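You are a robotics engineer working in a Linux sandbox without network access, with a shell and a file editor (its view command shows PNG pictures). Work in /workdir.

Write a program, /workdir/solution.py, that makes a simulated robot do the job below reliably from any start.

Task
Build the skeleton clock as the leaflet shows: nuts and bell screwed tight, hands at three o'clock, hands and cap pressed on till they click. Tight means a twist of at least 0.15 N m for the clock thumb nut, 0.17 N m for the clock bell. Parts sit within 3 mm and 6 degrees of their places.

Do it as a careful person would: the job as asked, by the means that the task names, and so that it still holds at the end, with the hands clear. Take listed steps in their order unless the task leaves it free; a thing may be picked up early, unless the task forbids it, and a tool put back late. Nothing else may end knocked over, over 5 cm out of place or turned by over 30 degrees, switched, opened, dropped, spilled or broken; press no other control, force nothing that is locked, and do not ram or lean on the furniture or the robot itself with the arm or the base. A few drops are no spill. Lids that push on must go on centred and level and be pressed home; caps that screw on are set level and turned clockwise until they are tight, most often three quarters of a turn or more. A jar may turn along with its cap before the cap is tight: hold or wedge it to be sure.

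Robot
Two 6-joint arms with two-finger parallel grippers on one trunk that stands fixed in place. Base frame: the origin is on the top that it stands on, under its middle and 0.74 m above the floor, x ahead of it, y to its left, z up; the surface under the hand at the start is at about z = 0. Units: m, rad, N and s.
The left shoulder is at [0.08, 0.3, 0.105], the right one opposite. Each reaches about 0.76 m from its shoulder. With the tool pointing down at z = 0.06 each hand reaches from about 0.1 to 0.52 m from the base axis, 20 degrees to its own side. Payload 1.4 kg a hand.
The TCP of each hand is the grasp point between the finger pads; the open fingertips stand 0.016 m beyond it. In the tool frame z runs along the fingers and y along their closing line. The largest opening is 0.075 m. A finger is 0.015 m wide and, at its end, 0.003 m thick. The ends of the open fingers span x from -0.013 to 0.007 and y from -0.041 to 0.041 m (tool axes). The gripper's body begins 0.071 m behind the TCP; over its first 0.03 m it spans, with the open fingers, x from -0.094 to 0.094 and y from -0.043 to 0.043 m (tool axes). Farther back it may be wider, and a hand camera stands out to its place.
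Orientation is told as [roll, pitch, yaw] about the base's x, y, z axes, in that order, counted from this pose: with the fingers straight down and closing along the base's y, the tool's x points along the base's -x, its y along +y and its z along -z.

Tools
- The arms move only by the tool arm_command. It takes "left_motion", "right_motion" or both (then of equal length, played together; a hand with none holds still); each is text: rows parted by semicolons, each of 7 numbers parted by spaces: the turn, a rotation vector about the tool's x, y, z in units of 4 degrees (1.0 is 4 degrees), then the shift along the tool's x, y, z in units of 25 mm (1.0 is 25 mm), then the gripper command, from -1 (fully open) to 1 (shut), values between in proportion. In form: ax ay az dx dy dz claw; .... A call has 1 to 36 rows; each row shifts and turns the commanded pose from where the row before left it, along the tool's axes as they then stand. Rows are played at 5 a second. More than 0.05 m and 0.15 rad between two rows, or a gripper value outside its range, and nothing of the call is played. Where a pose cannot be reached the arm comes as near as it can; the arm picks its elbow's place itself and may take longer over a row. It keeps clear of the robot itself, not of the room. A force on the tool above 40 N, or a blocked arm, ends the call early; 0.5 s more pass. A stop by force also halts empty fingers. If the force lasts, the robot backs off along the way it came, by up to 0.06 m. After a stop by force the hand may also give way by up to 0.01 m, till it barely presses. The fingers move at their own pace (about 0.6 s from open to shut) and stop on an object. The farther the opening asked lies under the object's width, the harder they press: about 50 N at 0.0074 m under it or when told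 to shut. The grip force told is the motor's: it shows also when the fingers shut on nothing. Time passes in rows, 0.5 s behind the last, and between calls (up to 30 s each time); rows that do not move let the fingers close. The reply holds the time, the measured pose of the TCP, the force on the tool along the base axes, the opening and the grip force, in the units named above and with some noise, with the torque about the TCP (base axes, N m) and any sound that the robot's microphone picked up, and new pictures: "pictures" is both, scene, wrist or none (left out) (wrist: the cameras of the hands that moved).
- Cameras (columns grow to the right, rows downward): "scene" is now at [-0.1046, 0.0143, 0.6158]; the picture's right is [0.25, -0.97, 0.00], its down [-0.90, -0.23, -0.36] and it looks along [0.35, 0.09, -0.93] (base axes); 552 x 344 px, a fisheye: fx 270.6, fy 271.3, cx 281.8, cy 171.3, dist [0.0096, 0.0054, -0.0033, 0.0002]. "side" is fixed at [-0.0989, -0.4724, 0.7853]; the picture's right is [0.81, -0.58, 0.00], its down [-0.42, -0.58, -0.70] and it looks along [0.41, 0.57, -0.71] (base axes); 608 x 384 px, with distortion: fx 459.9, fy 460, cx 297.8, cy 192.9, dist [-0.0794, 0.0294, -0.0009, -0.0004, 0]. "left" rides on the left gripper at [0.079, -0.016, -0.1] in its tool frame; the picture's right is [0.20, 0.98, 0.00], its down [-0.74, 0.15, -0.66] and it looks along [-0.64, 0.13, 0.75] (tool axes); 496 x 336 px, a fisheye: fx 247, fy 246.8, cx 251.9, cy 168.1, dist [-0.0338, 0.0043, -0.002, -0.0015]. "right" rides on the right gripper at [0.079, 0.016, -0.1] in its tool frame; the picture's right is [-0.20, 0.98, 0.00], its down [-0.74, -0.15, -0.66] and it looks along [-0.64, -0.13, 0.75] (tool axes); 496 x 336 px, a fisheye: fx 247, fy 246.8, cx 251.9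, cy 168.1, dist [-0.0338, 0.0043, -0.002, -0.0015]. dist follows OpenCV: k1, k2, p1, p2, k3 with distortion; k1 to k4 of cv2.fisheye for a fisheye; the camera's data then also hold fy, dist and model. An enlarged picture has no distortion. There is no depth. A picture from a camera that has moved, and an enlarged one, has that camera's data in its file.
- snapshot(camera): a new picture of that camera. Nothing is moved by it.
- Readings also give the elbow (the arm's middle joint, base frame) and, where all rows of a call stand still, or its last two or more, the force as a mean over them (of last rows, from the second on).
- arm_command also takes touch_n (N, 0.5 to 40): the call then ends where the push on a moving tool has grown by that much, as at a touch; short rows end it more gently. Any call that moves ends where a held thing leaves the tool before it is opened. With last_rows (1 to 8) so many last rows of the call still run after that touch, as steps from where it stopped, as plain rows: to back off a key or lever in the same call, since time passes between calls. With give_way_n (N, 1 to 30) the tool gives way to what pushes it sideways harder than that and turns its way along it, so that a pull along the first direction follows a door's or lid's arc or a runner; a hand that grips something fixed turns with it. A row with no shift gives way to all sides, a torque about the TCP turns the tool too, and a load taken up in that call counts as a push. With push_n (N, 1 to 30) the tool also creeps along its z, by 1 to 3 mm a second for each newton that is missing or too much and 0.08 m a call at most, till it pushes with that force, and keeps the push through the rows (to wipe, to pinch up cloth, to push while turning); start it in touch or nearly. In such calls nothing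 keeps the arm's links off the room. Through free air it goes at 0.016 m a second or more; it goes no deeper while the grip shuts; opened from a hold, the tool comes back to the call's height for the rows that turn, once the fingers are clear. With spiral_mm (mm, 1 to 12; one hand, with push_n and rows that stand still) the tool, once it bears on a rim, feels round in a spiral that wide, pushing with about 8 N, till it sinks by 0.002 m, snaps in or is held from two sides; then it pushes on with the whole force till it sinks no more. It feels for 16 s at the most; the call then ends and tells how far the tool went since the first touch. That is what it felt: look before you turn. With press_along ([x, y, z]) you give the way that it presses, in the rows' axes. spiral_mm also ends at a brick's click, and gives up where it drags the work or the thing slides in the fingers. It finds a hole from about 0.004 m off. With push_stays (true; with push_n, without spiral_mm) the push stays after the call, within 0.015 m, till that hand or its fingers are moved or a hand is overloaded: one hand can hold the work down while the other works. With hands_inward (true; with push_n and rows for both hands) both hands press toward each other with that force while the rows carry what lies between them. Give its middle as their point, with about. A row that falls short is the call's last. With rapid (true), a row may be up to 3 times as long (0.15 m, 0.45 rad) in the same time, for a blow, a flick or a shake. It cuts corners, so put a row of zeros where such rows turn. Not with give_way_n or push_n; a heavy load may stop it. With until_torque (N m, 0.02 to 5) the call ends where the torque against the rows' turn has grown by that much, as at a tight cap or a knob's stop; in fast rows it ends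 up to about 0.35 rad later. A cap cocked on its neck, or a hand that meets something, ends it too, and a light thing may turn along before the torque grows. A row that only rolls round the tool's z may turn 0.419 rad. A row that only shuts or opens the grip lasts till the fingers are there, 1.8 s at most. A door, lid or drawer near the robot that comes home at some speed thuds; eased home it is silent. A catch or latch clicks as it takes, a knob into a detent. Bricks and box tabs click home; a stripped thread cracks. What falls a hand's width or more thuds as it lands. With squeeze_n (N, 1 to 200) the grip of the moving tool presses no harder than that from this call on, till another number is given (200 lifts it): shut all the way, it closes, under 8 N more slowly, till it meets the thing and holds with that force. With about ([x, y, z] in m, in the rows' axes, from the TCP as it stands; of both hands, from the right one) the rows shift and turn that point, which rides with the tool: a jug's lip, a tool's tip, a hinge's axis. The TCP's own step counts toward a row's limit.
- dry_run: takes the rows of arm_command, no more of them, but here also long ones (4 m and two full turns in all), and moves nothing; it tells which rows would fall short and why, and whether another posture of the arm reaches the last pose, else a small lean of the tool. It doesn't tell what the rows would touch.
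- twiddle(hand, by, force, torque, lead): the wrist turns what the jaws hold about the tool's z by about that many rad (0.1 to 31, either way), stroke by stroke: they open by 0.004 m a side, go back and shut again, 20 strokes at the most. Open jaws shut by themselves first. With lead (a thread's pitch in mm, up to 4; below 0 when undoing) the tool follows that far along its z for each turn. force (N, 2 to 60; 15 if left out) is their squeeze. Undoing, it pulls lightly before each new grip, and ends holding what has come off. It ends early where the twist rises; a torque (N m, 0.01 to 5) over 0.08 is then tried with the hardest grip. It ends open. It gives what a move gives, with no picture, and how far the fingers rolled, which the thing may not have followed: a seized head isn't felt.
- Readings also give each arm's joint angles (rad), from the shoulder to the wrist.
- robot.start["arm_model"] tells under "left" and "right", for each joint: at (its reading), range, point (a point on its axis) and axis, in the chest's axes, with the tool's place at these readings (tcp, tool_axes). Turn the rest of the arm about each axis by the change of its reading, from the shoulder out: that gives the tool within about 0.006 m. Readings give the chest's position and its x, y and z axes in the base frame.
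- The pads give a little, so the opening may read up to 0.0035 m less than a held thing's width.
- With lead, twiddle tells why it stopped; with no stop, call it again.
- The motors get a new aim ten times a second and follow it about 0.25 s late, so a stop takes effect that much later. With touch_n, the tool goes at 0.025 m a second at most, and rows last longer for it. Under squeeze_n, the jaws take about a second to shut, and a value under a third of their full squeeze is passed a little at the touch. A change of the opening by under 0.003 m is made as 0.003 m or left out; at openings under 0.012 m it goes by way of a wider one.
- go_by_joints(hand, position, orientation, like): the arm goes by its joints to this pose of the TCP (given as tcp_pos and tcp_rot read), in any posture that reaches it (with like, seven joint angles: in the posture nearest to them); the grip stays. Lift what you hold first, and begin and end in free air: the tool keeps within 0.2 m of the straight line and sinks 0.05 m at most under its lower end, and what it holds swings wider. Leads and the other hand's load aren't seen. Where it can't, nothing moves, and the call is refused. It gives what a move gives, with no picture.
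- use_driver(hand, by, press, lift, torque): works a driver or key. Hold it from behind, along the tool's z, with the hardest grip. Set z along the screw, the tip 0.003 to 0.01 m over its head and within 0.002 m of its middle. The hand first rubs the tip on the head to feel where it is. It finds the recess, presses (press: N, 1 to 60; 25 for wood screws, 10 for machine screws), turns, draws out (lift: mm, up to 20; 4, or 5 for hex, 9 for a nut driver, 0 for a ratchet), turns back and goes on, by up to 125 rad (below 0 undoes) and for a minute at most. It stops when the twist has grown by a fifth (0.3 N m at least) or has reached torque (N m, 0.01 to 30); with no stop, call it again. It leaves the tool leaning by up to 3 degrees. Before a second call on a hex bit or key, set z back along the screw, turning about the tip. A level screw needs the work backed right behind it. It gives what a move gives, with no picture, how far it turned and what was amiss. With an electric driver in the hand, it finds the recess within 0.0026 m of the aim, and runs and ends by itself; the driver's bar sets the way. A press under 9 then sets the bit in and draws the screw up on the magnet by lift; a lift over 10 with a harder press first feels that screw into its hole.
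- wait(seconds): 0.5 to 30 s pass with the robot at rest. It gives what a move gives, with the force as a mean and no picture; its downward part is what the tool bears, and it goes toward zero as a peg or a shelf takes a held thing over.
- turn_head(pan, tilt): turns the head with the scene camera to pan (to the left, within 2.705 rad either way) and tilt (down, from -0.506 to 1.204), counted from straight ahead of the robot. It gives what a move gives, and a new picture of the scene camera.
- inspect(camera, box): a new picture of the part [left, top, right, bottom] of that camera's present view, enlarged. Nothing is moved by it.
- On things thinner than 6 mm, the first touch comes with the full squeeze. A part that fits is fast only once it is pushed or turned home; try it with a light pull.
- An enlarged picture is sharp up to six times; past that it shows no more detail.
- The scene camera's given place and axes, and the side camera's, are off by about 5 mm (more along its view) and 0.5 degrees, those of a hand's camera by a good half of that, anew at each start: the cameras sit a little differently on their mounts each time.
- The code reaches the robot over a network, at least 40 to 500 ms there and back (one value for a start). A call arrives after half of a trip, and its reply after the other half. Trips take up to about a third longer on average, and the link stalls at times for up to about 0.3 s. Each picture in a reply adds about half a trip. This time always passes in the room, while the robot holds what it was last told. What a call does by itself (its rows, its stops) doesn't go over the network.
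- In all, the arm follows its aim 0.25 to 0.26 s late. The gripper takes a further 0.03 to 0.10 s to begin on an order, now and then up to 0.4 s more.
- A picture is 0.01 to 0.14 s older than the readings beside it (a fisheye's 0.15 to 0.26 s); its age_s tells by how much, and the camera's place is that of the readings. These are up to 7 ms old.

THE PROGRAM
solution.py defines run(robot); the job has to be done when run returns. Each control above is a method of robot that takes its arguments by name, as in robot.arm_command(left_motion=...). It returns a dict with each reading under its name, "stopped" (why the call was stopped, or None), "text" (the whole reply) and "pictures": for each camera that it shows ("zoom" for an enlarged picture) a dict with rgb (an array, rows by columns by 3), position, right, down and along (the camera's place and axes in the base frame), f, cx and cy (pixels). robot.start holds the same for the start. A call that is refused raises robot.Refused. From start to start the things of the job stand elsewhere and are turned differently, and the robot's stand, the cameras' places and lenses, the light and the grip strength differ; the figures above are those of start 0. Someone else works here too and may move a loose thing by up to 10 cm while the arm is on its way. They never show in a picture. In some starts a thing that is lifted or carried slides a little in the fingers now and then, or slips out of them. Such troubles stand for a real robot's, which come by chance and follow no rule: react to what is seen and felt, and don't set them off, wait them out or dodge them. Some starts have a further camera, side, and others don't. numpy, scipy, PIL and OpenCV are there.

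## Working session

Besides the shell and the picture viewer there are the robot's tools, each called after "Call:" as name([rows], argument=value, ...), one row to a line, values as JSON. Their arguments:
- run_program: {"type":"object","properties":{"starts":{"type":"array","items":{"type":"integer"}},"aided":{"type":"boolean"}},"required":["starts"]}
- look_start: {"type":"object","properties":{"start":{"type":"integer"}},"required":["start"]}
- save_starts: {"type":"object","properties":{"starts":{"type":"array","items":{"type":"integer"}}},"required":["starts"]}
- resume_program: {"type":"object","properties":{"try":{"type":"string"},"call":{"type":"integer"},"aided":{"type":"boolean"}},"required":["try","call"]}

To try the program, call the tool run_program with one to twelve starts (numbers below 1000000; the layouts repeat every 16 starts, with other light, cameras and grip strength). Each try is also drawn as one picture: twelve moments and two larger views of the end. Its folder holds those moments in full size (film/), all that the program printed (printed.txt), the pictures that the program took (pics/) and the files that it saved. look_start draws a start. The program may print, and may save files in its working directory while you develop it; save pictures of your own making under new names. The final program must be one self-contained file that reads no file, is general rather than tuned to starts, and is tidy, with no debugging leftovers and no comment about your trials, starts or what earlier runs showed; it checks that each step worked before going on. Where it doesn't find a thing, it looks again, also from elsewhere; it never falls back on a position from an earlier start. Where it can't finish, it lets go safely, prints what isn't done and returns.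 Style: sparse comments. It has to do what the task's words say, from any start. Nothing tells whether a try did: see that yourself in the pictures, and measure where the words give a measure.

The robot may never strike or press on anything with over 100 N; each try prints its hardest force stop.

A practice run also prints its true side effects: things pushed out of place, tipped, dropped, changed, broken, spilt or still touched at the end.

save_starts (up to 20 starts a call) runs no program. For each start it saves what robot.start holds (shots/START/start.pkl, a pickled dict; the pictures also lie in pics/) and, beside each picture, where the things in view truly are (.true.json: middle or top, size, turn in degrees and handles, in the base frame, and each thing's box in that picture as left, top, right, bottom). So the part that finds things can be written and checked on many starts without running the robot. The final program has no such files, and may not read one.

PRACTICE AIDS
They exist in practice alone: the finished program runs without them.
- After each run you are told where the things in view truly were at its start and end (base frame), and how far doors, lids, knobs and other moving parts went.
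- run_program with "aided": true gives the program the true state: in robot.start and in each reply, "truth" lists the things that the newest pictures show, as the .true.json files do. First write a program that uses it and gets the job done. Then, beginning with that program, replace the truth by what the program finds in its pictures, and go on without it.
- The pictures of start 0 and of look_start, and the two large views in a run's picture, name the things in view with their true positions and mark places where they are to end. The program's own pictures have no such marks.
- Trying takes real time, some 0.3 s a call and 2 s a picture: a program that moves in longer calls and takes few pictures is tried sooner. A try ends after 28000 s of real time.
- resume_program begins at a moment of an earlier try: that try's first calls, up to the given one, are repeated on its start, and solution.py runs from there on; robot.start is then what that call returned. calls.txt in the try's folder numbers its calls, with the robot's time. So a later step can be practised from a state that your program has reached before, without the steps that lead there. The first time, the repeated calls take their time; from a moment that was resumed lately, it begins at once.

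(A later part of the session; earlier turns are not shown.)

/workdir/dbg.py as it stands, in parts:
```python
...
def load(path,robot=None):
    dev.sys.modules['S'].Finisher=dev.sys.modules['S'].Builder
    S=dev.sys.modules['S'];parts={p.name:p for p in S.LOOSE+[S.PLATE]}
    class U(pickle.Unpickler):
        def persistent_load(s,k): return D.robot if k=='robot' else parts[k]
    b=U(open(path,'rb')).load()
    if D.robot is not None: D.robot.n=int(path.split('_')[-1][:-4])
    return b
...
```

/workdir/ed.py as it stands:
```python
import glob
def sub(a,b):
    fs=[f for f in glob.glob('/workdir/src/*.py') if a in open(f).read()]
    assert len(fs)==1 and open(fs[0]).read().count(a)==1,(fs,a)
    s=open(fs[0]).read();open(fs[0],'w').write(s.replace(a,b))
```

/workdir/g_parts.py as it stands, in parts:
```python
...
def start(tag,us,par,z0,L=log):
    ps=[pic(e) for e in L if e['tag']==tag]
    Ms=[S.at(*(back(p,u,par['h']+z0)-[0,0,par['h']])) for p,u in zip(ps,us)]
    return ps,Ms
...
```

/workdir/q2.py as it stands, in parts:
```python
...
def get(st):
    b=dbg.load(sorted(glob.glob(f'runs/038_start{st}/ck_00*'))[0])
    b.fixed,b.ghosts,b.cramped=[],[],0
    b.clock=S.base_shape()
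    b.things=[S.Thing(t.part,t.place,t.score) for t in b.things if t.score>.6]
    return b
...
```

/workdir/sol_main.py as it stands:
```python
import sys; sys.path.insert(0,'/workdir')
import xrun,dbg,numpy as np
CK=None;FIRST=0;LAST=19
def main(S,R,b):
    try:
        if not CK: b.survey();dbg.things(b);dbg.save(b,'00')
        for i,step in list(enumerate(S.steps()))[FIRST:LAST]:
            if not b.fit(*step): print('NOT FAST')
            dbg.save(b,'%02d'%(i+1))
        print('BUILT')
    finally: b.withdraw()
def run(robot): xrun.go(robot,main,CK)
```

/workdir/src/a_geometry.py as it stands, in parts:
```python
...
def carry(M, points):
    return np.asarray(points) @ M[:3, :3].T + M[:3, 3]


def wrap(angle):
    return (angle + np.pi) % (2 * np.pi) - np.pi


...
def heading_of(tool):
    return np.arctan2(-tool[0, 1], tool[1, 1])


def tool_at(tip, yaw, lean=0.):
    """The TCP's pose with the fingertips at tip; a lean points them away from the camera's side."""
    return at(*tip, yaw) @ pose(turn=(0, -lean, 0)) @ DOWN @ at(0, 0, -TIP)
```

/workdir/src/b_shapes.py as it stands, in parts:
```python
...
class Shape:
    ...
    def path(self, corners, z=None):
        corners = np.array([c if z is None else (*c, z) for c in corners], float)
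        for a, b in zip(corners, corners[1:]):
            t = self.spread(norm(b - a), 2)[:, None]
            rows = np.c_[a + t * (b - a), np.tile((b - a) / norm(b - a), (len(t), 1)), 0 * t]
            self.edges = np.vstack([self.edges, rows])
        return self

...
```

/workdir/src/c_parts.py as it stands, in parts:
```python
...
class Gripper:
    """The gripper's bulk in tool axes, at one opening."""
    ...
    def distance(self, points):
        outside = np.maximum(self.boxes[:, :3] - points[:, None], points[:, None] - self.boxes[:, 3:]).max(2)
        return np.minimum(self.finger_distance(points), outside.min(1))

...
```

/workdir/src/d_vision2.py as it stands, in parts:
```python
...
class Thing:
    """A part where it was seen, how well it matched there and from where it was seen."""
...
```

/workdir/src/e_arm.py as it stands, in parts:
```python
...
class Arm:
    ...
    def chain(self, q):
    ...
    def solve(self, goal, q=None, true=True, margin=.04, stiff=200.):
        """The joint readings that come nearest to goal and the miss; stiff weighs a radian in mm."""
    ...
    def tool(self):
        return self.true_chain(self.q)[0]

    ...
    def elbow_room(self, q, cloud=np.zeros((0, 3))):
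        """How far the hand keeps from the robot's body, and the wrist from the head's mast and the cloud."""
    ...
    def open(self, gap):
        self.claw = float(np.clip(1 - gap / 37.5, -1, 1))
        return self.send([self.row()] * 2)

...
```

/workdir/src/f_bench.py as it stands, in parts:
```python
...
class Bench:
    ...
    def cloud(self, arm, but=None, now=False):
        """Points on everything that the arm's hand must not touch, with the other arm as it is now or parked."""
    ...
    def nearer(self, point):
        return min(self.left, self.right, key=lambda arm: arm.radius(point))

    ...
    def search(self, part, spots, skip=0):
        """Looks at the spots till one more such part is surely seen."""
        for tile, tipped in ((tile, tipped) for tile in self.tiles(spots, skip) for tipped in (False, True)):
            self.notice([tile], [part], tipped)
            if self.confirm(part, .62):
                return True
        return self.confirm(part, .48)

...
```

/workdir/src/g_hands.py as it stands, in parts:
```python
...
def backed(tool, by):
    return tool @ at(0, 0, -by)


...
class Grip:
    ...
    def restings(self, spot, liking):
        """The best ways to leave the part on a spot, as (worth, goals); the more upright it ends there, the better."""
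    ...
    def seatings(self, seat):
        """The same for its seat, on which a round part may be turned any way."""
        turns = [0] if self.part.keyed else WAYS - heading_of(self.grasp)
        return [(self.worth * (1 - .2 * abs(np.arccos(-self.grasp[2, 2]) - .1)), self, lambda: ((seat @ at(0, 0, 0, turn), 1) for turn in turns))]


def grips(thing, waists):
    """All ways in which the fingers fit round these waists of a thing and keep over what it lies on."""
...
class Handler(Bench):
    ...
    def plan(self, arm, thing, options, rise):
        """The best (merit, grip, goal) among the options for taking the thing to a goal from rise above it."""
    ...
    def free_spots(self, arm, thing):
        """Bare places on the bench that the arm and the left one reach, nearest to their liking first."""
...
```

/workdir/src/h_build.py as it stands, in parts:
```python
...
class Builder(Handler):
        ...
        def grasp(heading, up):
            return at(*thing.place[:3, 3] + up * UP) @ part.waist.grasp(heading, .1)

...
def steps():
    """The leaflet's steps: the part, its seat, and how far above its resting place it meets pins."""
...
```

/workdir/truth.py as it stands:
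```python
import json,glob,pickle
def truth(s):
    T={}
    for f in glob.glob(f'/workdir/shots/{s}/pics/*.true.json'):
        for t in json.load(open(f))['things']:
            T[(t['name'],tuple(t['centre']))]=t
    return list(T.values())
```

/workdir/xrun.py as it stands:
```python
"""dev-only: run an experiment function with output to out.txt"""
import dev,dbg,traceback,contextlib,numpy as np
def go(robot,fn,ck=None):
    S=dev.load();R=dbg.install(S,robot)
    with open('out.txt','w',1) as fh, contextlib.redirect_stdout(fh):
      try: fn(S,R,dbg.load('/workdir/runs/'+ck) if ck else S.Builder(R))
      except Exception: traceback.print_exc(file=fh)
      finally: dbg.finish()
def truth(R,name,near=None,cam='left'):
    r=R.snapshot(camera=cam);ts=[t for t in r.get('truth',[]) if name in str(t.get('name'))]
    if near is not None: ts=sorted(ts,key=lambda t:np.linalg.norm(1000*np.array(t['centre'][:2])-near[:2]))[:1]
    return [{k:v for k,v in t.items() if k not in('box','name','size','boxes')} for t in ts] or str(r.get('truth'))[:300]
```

```bash
cd /workdir; python q2.py 2>&1 | head -17 | sed 's/np.float64//g'; python - <<'E'
import truth,numpy as np
for s in range(16):
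    T=truth.truth(s)
    o=[]
    for t in T:
        c=1000*np.array(t['centre']);rl=np.hypot(c[0]-60,c[1]-300);rr=np.hypot(c[0]-60,c[1]+300)
        if min(rl,rr)<135 or np.hypot(*c[:2])<130: o.append((t['name'][-10:],c[:2].round().astype(int).tolist(),int(rl),int(rr)))
    print(s,o)
E
```

```text
left
(1.0, (0.85), (0.42), (-12.4), (-4.9), 38, array([1.55, 0.65, 1.59, 0.03, 1.95, 0.31]))
((0.75), (0.7), (0.42), (-13.9), (-10.3), 19, array([1.53, 0.73, 1.37, 0.32, 1.88, 0.34]))
((0.75), (0.7), (0.68), (-13.4), (-13.1), 19, array([1.56, 0.81, 1.22, 0.5 , 2.05, 0.6 ]))
((0.71), (0.55), (0.68), (-13.7), (-13.7), 18, array([1.53, 0.93, 0.94, 0.77, 1.94, 0.62]))
((0.68), (1.0), (0.15), (-22.9), (-1.8), 26, array([ 1.5 ,  0.58,  1.85, -0.36,  1.74,  0.07]))
((0.67), (0.85), (0.15), (-12.2), (-3.7), 17, array([ 1.49,  0.62,  1.67, -0.06,  1.72,  0.08]))
((0.66), (0.85), (0.68), (-13.4), (-10.8), 23, array([1.6 , 0.73, 1.43, 0.23, 2.16, 0.57]))
((0.58), (0.55), (0.94), (-14.7), (-14.3), 15, array([1.55, 1.07, 0.66, 1.03, 2.04, 0.91]))
((0.52), (1.0), (-0.11), (-22.9), (-2.7), 13, array([ 1.43,  0.57,  1.86, -0.37,  1.46, -0.12]))
((0.51), (1.0), (0.68), (-22.9), (-4.0), 22, array([ 1.63,  0.69,  1.61, -0.04,  2.26,  0.51]))
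((0.43), (1.0), (0.42), (-22.9), (-1.8), 29, array([ 1.57,  0.61,  1.78, -0.26,  2.02,  0.26]))
((0.35), (1.0), (0.95), (-22.9), (-13.0), 11, array([1.67, 0.82, 1.33, 0.34, 2.45, 0.83]))
right
((0.01), (-0.6), (-0.1), (15.7), (32.8), 0, array([0.56, 0.2 , 2.35, 1.21, 1.56, 0.04]))
((0.0), (-0.6), (0.14), (0.2), (29.5), 0, array([ 0.73,  0.2 ,  2.35,  1.21,  1.61, -0.04]))
((-0.1), (-0.6), (-0.34), (7.0), (16.7), -2, array([0.4 , 0.19, 2.37, 1.2 , 1.51, 0.12]))
0 [('ock pillar', [123, 189], 127, 493)]
1 []
2 [(' thumb nut', [37, 88], 213, 388)]
3 [('pper wheel', [158, 318], 99, 625), ('lue anchor', [118, 182], 131, 485), (' thumb nut', [57, 79], 221, 379)]
4 [('ock pillar', [124, 416], 132, 718)]
5 [('rass wheel', [174, 284], 115, 595), ('pper wheel', [122, 411], 127, 713)]
6 [('ock pillar', [145, 201], 130, 508), (' thumb nut', [115, 32], 273, 336), (' thumb nut', [59, -71], 371, 229)]
7 [('ock pillar', [146, 211], 123, 518), (' thumb nut', [113, -10], 314, 294)]
8 [(' thumb nut', [148, -225], 532, 115)]
9 [('cape wheel', [105, 180], 128, 482), ('ock pillar', [138, 287], 79, 592), (' thumb nut', [122, 35], 272, 340)]
10 [(' thumb nut', [120, 18], 288, 323)]
11 [('cape wheel', [128, 406], 125, 709), (' thumb nut', [102, 33], 270, 335)]
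12 [('lue anchor', [154, 206], 132, 514), (' thumb nut', [113, -223], 525, 93)]
13 [('cape wheel', [132, 377], 105, 680), (' thumb nut', [76, 13], 287, 313)]
14 [('cape wheel', [150, 295], 90, 601), (' thumb nut', [115, -187], 490, 125)]
15 []
```

```bash
cd /workdir; cat > solution.py <<'E'
import sys; sys.path.insert(0,'/workdir')
import xrun,dbg,numpy as np,pickle
from itertools import product
def main(S,R,b):
    arm=b.left;out=[]
    for bearing,r,z,lean,h in product((0,-.9),(78,95),(8,35),(-.05,-.2,-.4,-.55,-.7),(0,.4,-.4,.8,-.8,1.2,-1.2,1.6,-1.6,2,-2)):
        p=S.carry(S.at(60,300,z,bearing),(r,0,0));tool=S.tool_at(p,bearing+h,lean)@S.at(0,0,4)
        q,miss=arm.solve(tool,margin=.03)
        if miss>.5: continue
        er=arm.elbow_room(q)
        if er<-25 or er>15: continue
        far=S.tool_at(S.carry(S.at(60,300,z+40,bearing),(220,0,0)),bearing+h,lean)
        poses=[arm.aim,far,S.backed(tool,30),tool]
        t=R.dry_run(left_motion='; '.join(arm.row(S.inv(A)@B) for A,B in zip(poses,poses[1:])))['text']
        ok='every row is in reach' in t
        out.append((bearing,r,z,lean,h,er,ok,q,t))
    pickle.dump(out,open('dry.pkl','wb'));print(len(out))
def run(robot): xrun.go(robot,main)
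E
```

```text
(no output)
```

Call:
run_program(starts=[32])

```text
start 32: the program ran to its end; ended at 73 s after 290 calls; force stops 0; side effects: none; picture: runs/040_start32/film.png
truly, at the start (base frame, m): spring barrel middle [0.433, 0.533, 0.008], turned -98.0 degrees; large brass wheel middle [0.451, 0.261, 0.017], turned -78.0 degrees; copper wheel middle [0.313, 0.51, 0.019], turned 5.0 degrees; steel escape wheel middle [0.487, 0.342, 0.021], turned 39.0 degrees; blue anchor middle [0.357, 0.374, 0.031], turned -57.0 degrees; clock pillar middle [0.568, 0.379, 0.022], turned -91.0 degrees; clock pillar middle [0.123, 0.189, 0.022], turned -168.0 degrees; clock pillar middle [0.301, 0.44, 0.032], turned 16.0 degrees; clock pillar middle [0.325, 0.243, 0.022], turned 53.0 degrees; front plate middle [0.399, -0.049, 0.014], turned -88.0 degrees; enamel clock face middle [0.44, -0.238, 0.015], turned -83.0 degrees; clock thumb nut middle [0.234, -0.008, 0.007], turned -46.0 degrees; clock thumb nut middle [0.255, -0.058, 0.007], turned -97.0 degrees; clock thumb nut middle [0.149, -0.14, 0.007], turned 91.0 degrees; clock thumb nut middle [0.196, -0.174, 0.007], turned 27.0 degrees; short hour hand middle [0.217, -0.106, 0.005], turned -90.0 degrees
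truly, at the end (base frame, m): spring barrel middle [0.433, 0.533, 0.008], turned -98.0 degrees; large brass wheel middle [0.451, 0.261, 0.017], turned -78.0 degrees; copper wheel middle [0.313, 0.51, 0.019], turned 5.0 degrees; steel escape wheel middle [0.487, 0.342, 0.021], turned 39.0 degrees; blue anchor middle [0.357, 0.374, 0.031], turned -57.0 degrees; clock pillar middle [0.568, 0.379, 0.022], turned -91.0 degrees; clock pillar middle [0.123, 0.189, 0.022], turned -168.0 degrees; clock pillar middle [0.301, 0.44, 0.032], turned 16.0 degrees; clock pillar middle [0.325, 0.243, 0.022], turned 53.0 degrees; front plate middle [0.399, -0.049, 0.014], turned -88.0 degrees; enamel clock face middle [0.44, -0.238, 0.015], turned -83.0 degrees; clock thumb nut middle [0.234, -0.008, 0.007], turned -46.0 degrees; clock thumb nut middle [0.255, -0.058, 0.007], turned -97.0 degrees; clock thumb nut middle [0.149, -0.14, 0.007], turned 91.0 degrees; clock thumb nut middle [0.196, -0.174, 0.007], turned 27.0 degrees; short hour hand middle [0.217, -0.106, 0.005], turned -90.0 degrees
```

```bash
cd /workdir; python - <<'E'
import pickle,numpy as np,collections,re
o=pickle.load(open('runs/040_start32/dry.pkl','rb'))
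for lo in range(-25,15,5):
    s=[x for x in o if lo<=x[5]<lo+5];print(lo,len(s),sum(x[6] for x in s))
for x in o:
    if x[6] and x[5]<5: print('ok',x[:5],round(x[5]),end=' | ')
print()
print(collections.Counter(re.sub(r'[-\d.]+','#',x[8])[:260] for x in o if not x[6]).most_common(6))
print([ (x[:5],round(x[5])) for x in o if not x[6] and x[5]>3])
E
```

```text
-25 65 4
-20 50 0
-15 56 15
-10 39 11
-5 48 21
0 10 0
5 14 2
10 8 2
ok (0, 78, 8, -0.4, 0.8) -22 | ok (0, 78, 8, -0.55, 0.4) -4 | ok (0, 78, 8, -0.55, 0.8) -13 | ok (0, 78, 8, -0.7, 0.8) -15 | ok (0, 78, 35, -0.4, 0.4) -13 | ok (0, 78, 35, -0.4, 0.8) -12 | ok (0, 78, 35, -0.55, 0.8) -13 | ok (0, 95, 8, -0.2, 0.8) -10 | ok (0, 95, 8, -0.4, 0.4) -12 | ok (0, 95, 8, -0.4, 0.8) -10 | ok (0, 95, 8, -0.4, 1.2) -6 | ok (0, 95, 8, -0.55, 0.8) -4 | ok (0, 95, 8, -0.55, 1.2) -2 | ok (0, 95, 8, -0.7, 0.8) -6 | ok (0, 95, 8, -0.7, -0.8) -6 | ok (0, 95, 8, -0.7, 1.2) 0 | ok (0, 95, 35, -0.05, 0.4) -23 | ok (0, 95, 35, -0.2, 0.4) -11 | ok (0, 95, 35, -0.2, 0.8) -10 | ok (0, 95, 35, -0.4, 0.4) -2 | ok (0, 95, 35, -0.4, 0.8) -3 | ok (0, 95, 35, -0.55, 0.8) -5 | ok (0, 95, 35, -0.55, -0.8) -5 | ok (0, 95, 35, -0.55, 1.2) -2 | ok (0, 95, 35, -0.55, -1.2) -2 | ok (0, 95, 35, -0.7, 1.2) 0 | ok (0, 95, 35, -0.7, -1.2) 0 | ok (-0.9, 78, 8, -0.4, 0.8) -22 | ok (-0.9, 78, 8, -0.55, 0.4) -4 | ok (-0.9, 78, 8, -0.55, 0.8) -13 | ok (-0.9, 78, 8, -0.55, 1.2) -14 | ok (-0.9, 78, 8, -0.7, 0.8) -15 | ok (-0.9, 78, 8, -0.7, 1.2) -13 | ok (-0.9, 78, 35, -0.4, 0.8) -12 | ok (-0.9, 78, 35, -0.55, 0.8) -13 | ok (-0.9, 95, 8, -0.2, 0.8) -10 | ok (-0.9, 95, 8, -0.4, 0.4) -12 | ok (-0.9, 95, 8, -0.4, 0.8) -10 | ok (-0.9, 95, 8, -0.4, 1.2) -6 | ok (-0.9, 95, 8, -0.55, 0.8) -4 | ok (-0.9, 95, 8, -0.55, 1.2) -2 | ok (-0.9, 95, 8, -0.7, 0.8) -6 | ok (-0.9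, 95, 8, -0.7, 1.2) 0 | ok (-0.9, 95, 35, -0.05, 0.4) -23 | ok (-0.9, 95, 35, -0.2, 0.4) -11 | ok (-0.9, 95, 35, -0.2, 0.8) -10 | ok (-0.9, 95, 35, -0.4, 0.4) -2 | ok (-0.9, 95, 35, -0.4, 0.8) -3 | ok (-0.9, 95, 35, -0.55, 0.8) -5 | ok (-0.9, 95, 35, -0.55, 1.2) -2 | ok (-0.9, 95, 35, -0.7, 1.2) 0 | 
[("left hand would fall short: row #, # (row #: the arm would meet the robot's body; short by # m and # rad; no clear posture reaches the last pose from here)", 90), ("left hand would fall short: row #, # (row #: the arm would meet the robot's body; short by # m and # rad; no clear posture reaches the last pose from here; it does with the tool turned by [#, #, #] rad about the base axes)", 57), ("left hand would fall short: row # (row #: the arm would meet the robot's body; short by # m and # rad; no clear posture reaches the last pose from here; it does with the tool turned by [#, #, #] rad about the base axes)", 39), ('left hand would fall short: row # (row #: joint # at its end (# is at the shoulder); short by # m and # rad; another posture of the arm reaches the last pose)', 16), ('left hand would fall short: row #, #, # (row #: joint # at its end (# is at the shoulder); short by # m and # rad; no clear posture reaches the last pose from here)', 10), ('left hand would fall short: row #, # (row #: joint # at its end (# is at the shoulder); short by # m and # rad; another posture of the arm reaches the last pose)', 6)]
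[((0, 78, 8, -0.7, 0), 3), ((0, 95, 8, -0.55, -0.4), 7), ((0, 95, 8, -0.7, 0.4), 10), ((0, 95, 8, -0.7, -0.4), 10), ((0, 95, 35, -0.4, 0), 4), ((0, 95, 35, -0.55, 0), 9), ((0, 95, 35, -0.55, 0.4), 5), ((0, 95, 35, -0.55, -0.4), 5), ((0, 95, 35, -0.7, 0), 14), ((0, 95, 35, -0.7, 0.4), 9), ((0, 95, 35, -0.7, -0.4), 9), ((-0.9, 78, 8, -0.7, 0), 3), ((-0.9, 95, 8, -0.55, -0.4), 7), ((-0.9, 95, 8, -0.7, 0.4), 10), ((-0.9, 95, 8, -0.7, -0.4), 10), ((-0.9, 95, 35, -0.4, 0), 4), ((-0.9, 95, 35, -0.55, 0), 9), ((-0.9, 95, 35, -0.55, 0.4), 5), ((-0.9, 95, 35, -0.55, -0.4), 5), ((-0.9, 95, 35, -0.7, 0), 14), ((-0.9, 95, 35, -0.7, 0.4), 9), ((-0.9, 95, 35, -0.7, -0.4), 9)]
```

```bash
cd /workdir; python - <<'E'
import pickle,numpy as np,collections,re
o=pickle.load(open('runs/040_start32/dry.pkl','rb'))
from itertools import groupby
for k,g in groupby([x for x in o if x[0]==0],key=lambda x:x[1:4]):
    def c(x):
        if x[6]: return 'OK'
        t=x[8];rows=re.search(r'row ([\d, ]+) \(',t).group(1).replace(', ','')
        return rows+('b' if 'body' in t else 'j'+re.search(r'joint (\d)',t).group(1))+':%.0f'%(1000*float(re.search(r'short by ([\d.]+)',t).group(1)))
    print(k,' '.join('%g[%d]%s'%(x[4],x[5],c(x)) for x in sorted(g,key=lambda x:x[4])))
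E
ls runs | head -30; grep -l dry_run *.py
```

```text
(78, 8, -0.05) -0.8[-22]23b:34 0.8[-22]23b:19
(78, 8, -0.2) -1.2[-19]23b:36 -0.8[-22]23b:30 0.8[-22]3b:21 1.2[-19]23b:36
(78, 8, -0.4) -1.2[-16]23b:16 -0.8[-22]23b:17 -0.4[-17]23b:16 0[-15]23b:12 0.4[-17]3b:15 0.8[-22]OK 1.2[-16]23b:17
(78, 8, -0.55) -1.2[-14]23b:9 -0.8[-12]3b:32 -0.4[-3]3b:28 0[0]3b:21 0.4[-3]OK 0.8[-12]OK 1.2[-14]3b:15
(78, 8, -0.7) -1.6[-20]23b:24 -1.2[-13]3b:29 -0.8[-14]3b:17 -0.4[-1]13j4:61 0[3]1j4:63 0.4[-1]1j4:61 0.8[-14]OK 1.2[-13]3b:16 1.6[-20]23b:27
(78, 35, -0.05) -0.8[-22]23b:20 -0.4[-23]23b:41 0[-24]23b:41 0.4[-23]3b:12 0.8[-22]23b:19
(78, 35, -0.2) -1.2[-19]23b:30 -0.8[-14]23b:9 -0.4[-15]23b:23 0[-16]23b:21 0.4[-15]3b:7 0.8[-14]23b:9 1.2[-19]23b:32
(78, 35, -0.4) -1.2[-15]23b:20 -0.8[-11]3b:31 -0.4[-12]23b:7 0[-8]3b:29 0.4[-12]OK 0.8[-11]OK 1.2[-15]23b:21
(78, 35, -0.55) -1.2[-14]23b:10 -0.8[-13]3b:25 -0.4[-1]13j4:46 0[1]13j4:52 0.4[-1]1j4:46 0.8[-13]OK 1.2[-14]23b:11
(78, 35, -0.7) -1.6[-19]23b:28 -1.2[-13]3b:23 -0.8[-13]13j4:64 -0.4[-1]123j4:73 0[2]12j4:74 0.4[-1]12j4:72 0.8[-13]1j4:60 1.2[-13]3b:27 1.6[-19]23b:30
(95, 8, -0.05) -1.6[-21]23b:34 -1.2[-20]23b:29 -0.8[-9]23b:17 0.8[-9]3b:26 1.2[-20]23b:29 1.6[-21]23b:35
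(95, 8, -0.2) -1.6[-21]23b:32 -1.2[-13]23b:18 -0.8[-9]23b:14 0.8[-9]OK 1.2[-13]23b:19 1.6[-21]23b:33
(95, 8, -0.4) -1.6[-21]23b:27 -1.2[-5]3b:16 -0.8[-9]3b:30 -0.4[-11]3b:29 0[-8]3b:25 0.4[-11]OK 0.8[-9]OK 1.2[-5]OK 1.6[-21]23b:29
(95, 8, -0.55) -1.6[-19]23b:18 -1.2[-2]3b:15 -0.8[-4]3b:15 -0.4[6]3b:6 0[10]OK 0.4[6]OK 0.8[-4]OK 1.2[-2]OK 1.6[-19]23b:20
(95, 8, -0.7) -1.6[-19]23b:7 -1.2[0]3b:5 -0.8[-5]OK -0.4[10]1j4:61 0.4[10]1j4:61 0.8[-5]OK 1.2[0]OK 1.6[-19]3b:29
(95, 35, -0.05) -1.6[-21]23b:24 -1.2[-20]23b:22 -0.8[-9]23b:4 -0.4[-22]23b:25 0[-22]23b:26 0.4[-22]OK 0.8[-9]3b:26 1.2[-20]23b:24 1.6[-21]23b:25
(95, 35, -0.2) -1.6[-21]23b:23 -1.2[-12]23b:14 -0.8[-9]3b:22 -0.4[-10]23b:6 0[-9]23b:5 0.4[-10]OK 0.8[-9]OK 1.2[-12]23b:15 1.6[-21]23b:24
(95, 35, -0.4) -1.6[-21]23b:22 -1.2[-5]3b:30 -0.8[-3]3b:11 -0.4[-2]3b:11 0[3]3b:7 0.4[-2]OK 0.8[-3]OK 1.2[-5]3b:30 1.6[-21]23b:22
(95, 35, -0.55) -1.6[-19]23b:17 -1.2[-1]OK -0.8[-4]OK -0.4[5]1j4:46 0[8]1j4:52 0.4[5]1j4:46 0.8[-4]OK 1.2[-1]OK 1.6[-19]23b:17
(95, 35, -0.7) -1.6[-19]23b:9 -1.2[0]OK -0.8[-4]1j4:64 -0.4[8]12j4:73 0[13]12j4:74 0.4[8]12j4:72 0.8[-4]1j4:60 1.2[0]OK 1.6[-19]23b:12
002_start5
003_start5
004_start0
005_start0
006_start0
007_start0
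008_start0
008_start1
008_start2
008_start3
008_start4
008_start5
008_start6
008_start7
009_start10
009_start11
009_start12
009_start13
009_start14
009_start15
009_start8
009_start9
010_start0
011_start0
012_start0
013_start0
014_start0
014_start12
014_start14
014_start7
harness.py
solution.py
```

```bash
cd /workdir; ls runs/013_start0 runs/010_start0 | head -30; grep -l "013_start0" *.py; sed -n 1,40p $(grep -l "013_start0" *.py | head -1)
```

```text
runs/010_start0:
calls.txt
film
film.png
log.pkl
pics
printed.txt
solution.py

runs/013_start0:
calls.txt
film
film.png
pics
printed.txt
solution.py
```

```bash
cd /workdir; for d in runs/*/; do if grep -q dry_run $d/solution.py 2>/dev/null; then echo $d $(ls $d); fi; done; grep -l "elbow_room\|dry" *.py; ls *.pkl
```

```text
runs/012_start0/ 000_loc.jpg 001_loc.jpg 002_inh.jpg 003_inh.jpg 004_base.jpg 005_inh.jpg 006_base.jpg 007_inh.jpg 008_base.jpg 009_inh.jpg 010_base.jpg 011_inh.jpg 012_inh.jpg 013_base.jpg 014_loc.jpg 015_base.jpg 016_loc.jpg 017_loc.jpg 018_inh.jpg 019_inh.jpg 020_base.jpg 021_inh.jpg 022_base.jpg 023_inh.jpg 024_base.jpg 025_inh.jpg 026_base.jpg 027_inh.jpg 028_inh.jpg 029_base.jpg 030_loc.jpg 031_base.jpg cal.pkl calls.txt film film.png log.pkl pics printed.txt solution.py
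runs/016_start0/ calls.txt dry.pkl film film.png pics printed.txt solution.py
runs/017_start0/ calls.txt dry.pkl film film.png pics printed.txt solution.py
runs/017_start3/ calls.txt dry.pkl film film.png pics printed.txt solution.py
runs/040_start32/ calls.txt dry.pkl film film.png fits.pkl out.txt pics printed.txt solution.py
harness.py
q2.py
solution.py
t1.py
ba1.pkl
ba2.pkl
ba3.pkl
bases.pkl
f1.pkl
f6.pkl
```

```bash
cd /workdir; tail -32 runs/017_start0/solution.py; tail -22 runs/016_start0/solution.py; python -c "
import pickle
for f in '016_start0','017_start0','017_start3':
    o=pickle.load(open('runs/'+f+'/dry.pkl','rb'));print(len(o),str(o[0])[:400])"
```

```text
import sys; sys.path.insert(0,'/workdir')
from exp import *
def run(robot):
    S,_=setup(robot);rng=np.random.default_rng(int(1e4*robot.start['left_tcp_pos'][2]));out=[]
    for side,k in(('left',1),('right',-1)):
      L=S.Arm(robot,side);n=0
      while n<(330 if k>0 else 130):
        z=rng.choice([4,34,60,90,130]);turn=rng.uniform(-2,2);lean=rng.uniform(-.7,.6)
        if n%3: 
            be=rng.uniform(-1.3,1.8)*k;p=S.carry(S.at(60,300*k,z,be),(rng.uniform(70,210),0,0));o=S.carry(S.at(60,300*k,60,be+.2*k),(270,0,0))
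        else:
            p=S.carry(S.at(0,0,z,k*rng.uniform(-.5,1.6)),(rng.uniform(60,150),0,0));be=L.bearing(p);o=p+[110,40*k,0];o[2]=60
        G=S.tool_at(p,be+turn,lean)
        if not L.reaches(G): continue
        P=[L.reading,S.tool_at((330,300*k,60),0,.1),S.tool_at(o,be+turn*.5,lean*.5),S.tool_at((o+p)/2,be+turn,lean),G]
        t=robot.dry_run(**{side+'_motion':'; '.join(L.row(S.inv(a)@b) for a,b in zip(P,P[1:]))})['text'];out.append((side,G,t));n+=1
    pickle.dump(out,open('dry.pkl','wb'))
import sys; sys.path.insert(0,'/workdir')
from exp import *
def run(robot):
    S,_=setup(robot);L=S.Arm(robot,'left')
    def dry(*G):
        P=[L.reading,*G];return robot.dry_run(left_motion='; '.join(L.row(S.inv(a)@b) for a,b in zip(P,P[1:])))
    r=dry(S.tool_at((200,150,100),-.8,.2),S.tool_at((40,40,10),-1.5,0));print({k:v for k,v in r.items() if k!='pictures'})
    r=dry(S.tool_at((200,150,100),-.8,.2));print({k:v for k,v in r.items() if k!='pictures'})
    out=[]
    for (x,y) in((76,13),(57,79),(37,88),(138,287),(147,193),(112,400)):
        print(x,y)
        for lean in(-.3,0,.3,.6):
            row=''
            for turn in np.arange(-1.8,1.9,.6):
                G=S.tool_at((x,y,4),L.bearing((x,y))+turn,lean);H0=S.tool_at(S.carry(S.at(60,300,100,L.bearing((x,y))+.3),(250,0,0)),L.bearing((x,y))+turn,.1)
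                if not L.reaches(G): row+=' -';continue
                t=dry(G)['text'];out.append((G,t));row+=' B' if 'body' in t else ' s' if 'short' in t and 'no row' not in t.lower() else ' .'
            print('  %4.1f'%lean,row)
    pickle.dump(out,open('dry.pkl','wb'))
153 (array([[ 9.41045648e-01, -1.72319908e-01,  2.91099532e-01,
         7.13424075e+01],
       [-1.64623496e-01, -9.85041039e-01, -5.09240148e-02,
         1.38147842e+01],
       [ 2.95520207e-01,  0.00000000e+00, -9.55336489e-01,
         1.92853838e+01],
       [ 0.00000000e+00,  0.00000000e+00,  0.00000000e+00,
         1.00000000e+00]]), 'left hand would fall short: row 1 (row 1: joint 6 at its
460 ('left', array([[-1.81116343e-01,  9.81194756e-01,  6.67362075e-02,
         7.95994563e+01],
       [ 9.20682283e-01,  1.93020338e-01, -3.39245167e-01,
         5.21110453e+01],
       [-3.45747024e-01,  0.00000000e+00, -9.38327765e-01,
         4.90132442e+01],
       [ 0.00000000e+00,  0.00000000e+00,  0.00000000e+00,
         1.00000000e+00]]), 'every row is in reach')
460 ('left', array([[ 9.61048054e-01,  2.13485429e-01,  1.75529513e-01,
         8.27579883e+01],
       [ 2.10011305e-01, -9.76946248e-01,  3.83572724e-02,
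        -3.15549657e+01],
       [ 1.79671618e-01,  0.00000000e+00, -9.83726644e-01,
         1.05739626e+02],
       [ 0.00000000e+00,  0.00000000e+00,  0.00000000e+00,
         1.00000000e+00]]), "left hand would fall short: row 4 (row 4: the ar
```

```bash
cd /workdir; cat > q3.py <<'E'
import dev,pickle,numpy as np,re
from scipy.optimize import minimize
S=dev.load()
class R: start=pickle.load(open('shots/0/start.pkl','rb'))
A={s:S.Arm(R,s) for s in('left','right')}
D=[]
for f in '017_start0','017_start3':
    for side,G,t in pickle.load(open('runs/'+f+'/dry.pkl','rb')):
        ok='every row is in reach' in t
        if not ok and ('body' not in t or 'another posture' in t or not re.search(r'row [\d, ]*4 \(',t)): continue
        q,miss=A[side].solve(G,true=False,margin=0)
        if miss<1: D.append((side,q,ok,1))
for x in pickle.load(open('runs/040_start32/dry.pkl','rb')):
    if x[6] or 'body' in x[8] and re.search(r'row [\d, ]*3 \(',x[8]): D.append(('left',x[7],x[6],1.5))
ok=np.array([d[2] for d in D]);W=np.array([d[3] for d in D]);print(len(D),ok.sum())
old=np.array([A[s].elbow_room(q) for s,q,*_ in D])
def table(r):
    print(' '.join('%d:%d/%d'%(lo,ok[(r>=lo)&(r<lo+4)].sum(),((r>=lo)&(r<lo+4)).sum()) for lo in range(-24,28,4)),'| err',((r>0)!=ok).sum())
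table(old)
P=[];Wr=[]
for s,q,*_ in D:
    arm=A[s];tool,pts,ax=arm.chain(q);foot=pts[0]*(1,1,0);k=1 if s=='left' else -1
    lines=np.vstack([np.linspace(a,b,12) for a,b in ((foot,foot+60*S.UP),(pts[1]-25*ax[1],pts[1]+25*ax[1]),(pts[1],pts[2]),(60*S.UP,(-130,0,480)),(20*S.UP,21*S.UP))])
    P.append(S.carry(S.inv(tool),lines)*(1,k,1))
    Wr.append(S.cdist(np.array([pts[3],pts[4],pts[4]+60*ax[4]]),lines[36:48]).min())
P=np.array(P);Wr=np.array(Wr)
def model(x):
    B=x[:18].reshape(3,6);rad=np.repeat(x[18:23],12)
    d=np.linalg.norm(np.maximum(np.maximum(B[:,:3]-P[:,:,None],P[:,:,None]-B[:,3:]),0),axis=3).min(2)-rad
    return np.minimum(d.min(1),Wr-x[23]),d
x0=np.r_[-94,-43,-100,9,43,-62, -80,-30,-250,-10,30,-90, 55,-38,-125,100,6,-84, 45,35,20,20,50,75.]
def loss(x): return (W*np.logaddexp(0,-np.where(ok,1,-1)*model(x)[0]/2.5).clip(0,5)).sum()+((x-x0)**2).sum()/400
rng=np.random.default_rng(0);x=x0.copy();best=loss(x)
for i in range(9000):
    y=x+rng.normal(size=24)*(rng.random(24)<.15)*rng.choice([1,3,8]);l=loss(y)
    if l<best: x,best=y,l
print(best,x[:18].reshape(3,6).round(),x[18:].round());table(model(x)[0]);pickle.dump(x,open('q3.pkl','wb'))
r,d=model(x);print(np.bincount(d.argmin(1)[~ok]//12))
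E
time python q3.py
```

```text
1131 666
-24:5/97 -20:2/65 -16:15/83 -12:19/65 -8:27/58 -4:36/71 0:33/48 4:42/51 8:45/45 12:35/38 16:43/44 20:39/39 24:42/43 | err 137
185.72079414911062 [[ -81.  -67. -108.   15.   61.  -35.]
 [ -78.  -37. -252.   -7.   30.  -90.]
 [  63.  -34. -131.   98.   -6. -107.]] [49. 37. 39. 24. 49. 27.]
-24:0/58 -20:0/49 -16:0/44 -12:1/55 -8:4/57 -4:18/50 0:29/39 4:44/49 8:53/57 12:25/26 16:28/31 20:34/35 24:35/38 | err 52
[ 32 118 217  78  20]
real	1m40.935s
user	1m25.069s
sys	0m15.995s
```

```bash
cd /workdir; python - <<'E'
src=open('q3.py').read().split('rng=np')[0]
exec(src)
x=pickle.load(open('q3.pkl','rb'));x[23]=0
r,_=model(x)
for lo in range(30,110,10):
    m=(Wr>=lo)&(Wr<lo+10)&(r>3);print(lo,ok[m].sum(),m.sum())
x=np.r_[-81,-65,-108,15,61,-35, -78,-35,-250,-7,30,-90, 63,-34,-131,98,-6,-107, 49,37,39,24,49,0.];table(model(x)[0])
E
grep -h STOP runs/*/out.txt | cut -c1-260 | head
```

```text
1131 666
-24:5/97 -20:2/65 -16:15/83 -12:19/65 -8:27/58 -4:36/71 0:33/48 4:42/51 8:45/45 12:35/38 16:43/44 20:39/39 24:42/43 | err 137
30 0 0
40 0 0
50 1 1
60 1 1
70 5 5
80 3 3
90 3 3
100 3 3
-24:1/74 -20:0/44 -16:0/48 -12:1/50 -8:3/57 -4:17/54 0:28/40 4:41/49 8:48/51 12:30/33 16:30/32 20:30/32 24:38/41 | err 56
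   STOP (0, 0, None) 26.1 q [-0.36  0.73  0.7   1.21  1.46 -0.2 ] elbow 57.0 tip [541. 466. 148.] goal [ 0.31 -0.47  2.07  0.97  1.61  0.06] least 57 [[0.244, 0.3691, 0.3022]]
   STOP (75, 75, None) -3.0 q [-1.1   0.86  0.73  1.49  1.55  0.45] elbow 57.0 tip [280. 678.  75.] goal [-1.25  0.84  0.83  1.47  1.13  0.02] least 57 [[0.16, 0.497, 0.277]]
   STOP (0, 0, None) 34.8 q [ 1.5   0.68  0.69  1.52  1.74 -0.09] elbow 57.0 tip [ 116. -135.  164.] goal [ 1.55  0.7   0.99  1.17  1.78 -0.1 ] least 46 [[0.0731, 0.1149, 0.311]]
   STOP (130, 130, None) -2.8 q [-1.11  0.56  1.25  1.13  1.4   0.46] elbow 57.0 tip [308. 666.  79.] goal [-1.08  0.6   1.33  1.03  1.41  0.47] least 57 [[0.1319, 0.443, 0.3289]]
   STOP (75, 75, None) -9.2 q [0.6  0.28 1.29 1.52 1.57 0.03] elbow 57.0 tip [321. 110. 160.] goal [0.5  0.23 1.44 1.46 1.68 0.72] least 57 [[0.1381, 0.2469, 0.3581]]
   STOP (130, 130, None) -3.0 q [-1.68  0.07  1.52  1.43  1.61  0.12] elbow 57.0 tip [ 32. 566. 163.] goal [0.25 0.15 1.65 1.24 1.58 0.  ] least 57 [[0.056, 0.3389, 0.3679]]
```

```bash
cd /workdir; python - <<'E'
from ed import sub
sub('''        rods = ((foot, foot + 110 * UP, 48), (points[1], points[2], 16), (60 * UP, (-130, 0, 480), 18), (20 * UP, 21 * UP, 51))
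        lines = np.vstack([np.linspace(a, b, 20) for a, b, _ in rods])
        hand = Gripper(60).distance(carry(inv(tool), lines)) - np.repeat([rod[2] for rod in rods], 20)
        wrist = np.array([points[3], points[4], points[4] + 60 * axes[4]])
        return min(hand.min(), cdist(wrist, lines[40:60]).min() - 78, cdist(wrist, cloud[cloud[:, 2] > 60]).min(initial=99) - 42)
''','''        rods = ((60 * UP, (-130, 0, 480), 24), (20 * UP, 21 * UP, 49), (foot, foot + 60 * UP, 49),
                (points[1] - 25 * axes[1], points[1] + 25 * axes[1], 37), (points[1], points[2], 39))
        lines = np.vstack([np.linspace(a, b, 12) for a, b, _ in rods])
        near = (carry(inv(tool), lines) * (1, np.sign(foot[1]), 1))[:, None]
        hand = norm(np.maximum(np.maximum(self.HAND[:, :3] - near, near - self.HAND[:, 3:]), 0), axis=2).min(1)
        wrist = np.array([points[3], points[4], points[4] + 60 * axes[4]])
        return min((hand - np.repeat([rod[2] for rod in rods], 12)).min(), cdist(wrist, lines[:12]).min() - 62,
                   cdist(wrist, cloud[cloud[:, 2] > 60]).min(initial=99) - 42)
''')
sub('''    JOINTS = [0, 1, 3, 4, 5, 6]
''','''    JOINTS = [0, 1, 3, 4, 5, 6]
    HAND = np.array([(-81, -66, -108, 15, 61, -35), (-78, -37, -250, -7, 30, -90), (63, -34, -131, 98, -6, -107)])
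''')
sub('LEANS = (.1, .25, -.05, .4, -.2, .55, -.4, .7, -.6, .85, -.8, -.95, 1.)','LEANS = (.1, .25, -.05, .4, -.2, .55, -.35, .7, -.48, -.6, .85, -.8, -.95, 1.)')
sub('''        return [(self.worth * (1 - .2 * abs(np.arccos(-self.grasp[2, 2]) - .1)), self, lambda: ((seat @ at(0, 0, 0, turn), 1) for turn in turns))]
''','''        worth = self.worth * (1 - (lean_of(self.grasp) / .66) ** 2)
        return [(worth, self, lambda: ((seat @ at(0, 0, 0, turn), 1) for turn in turns))]
''')
sub('''def tool_at(tip''','''def lean_of(tool):
    return np.arctan2(-tool[2, 0], -tool[2, 2])


def tool_at(tip''')
E
cat > q4.py <<'E'
from q2 import *
b=get(32);b.things=[]
for part,xy in (S.PILLAR,(138,287)),(S.ESCAPE,(150,295)),(S.COPPER,(158,318)),(S.NUT,(113,-223)),(S.CAP,(123,-254)),(S.NUT,(76,13)),(S.NUT,(37,88)),(S.NUT,(59,-71)),(S.NUT,(57,79)),(S.ESCAPE,(132,377)),(S.BARREL,(145,300)),(S.BELL,(145,300)),(S.DIAL,(160,-290)),(S.MINUTE,(140,-300)):
    th=S.Thing(part,S.at(*xy));b.things=[th]
    seat,rise=[(s[1],s[2]) for s in S.steps() if s[0] is part][0]
    m,g,goal=b.plan(b.left,th,[o for g in S.grips(th,[part.waist]) for o in g.seatings(b.base@seat)],rise+12)
    def d(arm,g):
        if not g: return ''
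        t=th.place@g.grasp;return 'lean %.2f h %.2f er %.0f'%(lean(t),S.wrap(S.heading_of(t)-arm.bearing(t[:3,3])),arm.elbow_room(arm.solve(t)[0]))
    print(part.name,xy,'%.2f'%m,d(b.left,g),end=' || ')
    arm=b.nearer(th.middle);spot=next(b.free_spots(arm,th))
    m,g,goal=b.plan(arm,th,[o for w in S.grips(th,part.waists) for o in w.restings(spot,lambda g:1)],15);print(arm.side,'%.2f'%m,d(arm,g))
E
python q4.py
```

```text
pillar (138, 287) 0.29 lean -0.35 h 0.66 er 10 || left 0.37 lean -0.35 h 0.66 er 10
escape wheel (150, 295) 0.45 lean -0.05 h 0.58 er 11 || left 0.59 lean -0.48 h 0.80 er 22
copper wheel (158, 318) 0.57 lean -0.20 h 0.59 er 17 || left 0.76 lean -0.35 h 0.83 er 24
thumb nut (113, -223) 0.00  || right 0.69 lean -0.35 h -0.68 er 21
cap (123, -254) 0.00  || right 0.13 lean -0.60 h -0.34 er 3
thumb nut (76, 13) 0.72 lean -0.20 h 2.03 er 23 || left 0.75 lean -0.20 h 2.03 er 23
thumb nut (37, 88) 0.59 lean -0.35 h 2.19 er 25 || left 0.75 lean -0.35 h 2.19 er 25
thumb nut (59, -71) 0.70 lean 0.10 h 1.31 er 18 || right 0.73 lean -0.35 h -1.56 er 23
thumb nut (57, 79) 0.61 lean -0.35 h 1.83 er 30 || left 0.77 lean -0.35 h 1.83 er 30
escape wheel (132, 377) 0.79 lean -0.20 h 0.74 er 25 || left 0.86 lean -0.20 h 0.74 er 25
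barrel (145, 300) 0.29 lean -0.35 h 0.75 er 11 || left 0.45 lean -0.48 h 0.74 er 14
bell (145, 300) 0.45 lean -0.35 h 0.75 er 17 || left 0.57 lean -0.35 h 0.75 er 17
dial (160, -290) 0.00  || right 0.26 lean -0.60 h 1.15 er 8
minute hand (140, -300) 0.00  || right 0.00 
```

```bash
cd /workdir; cp sol_main.py solution.py
```

```text
(no output)
```

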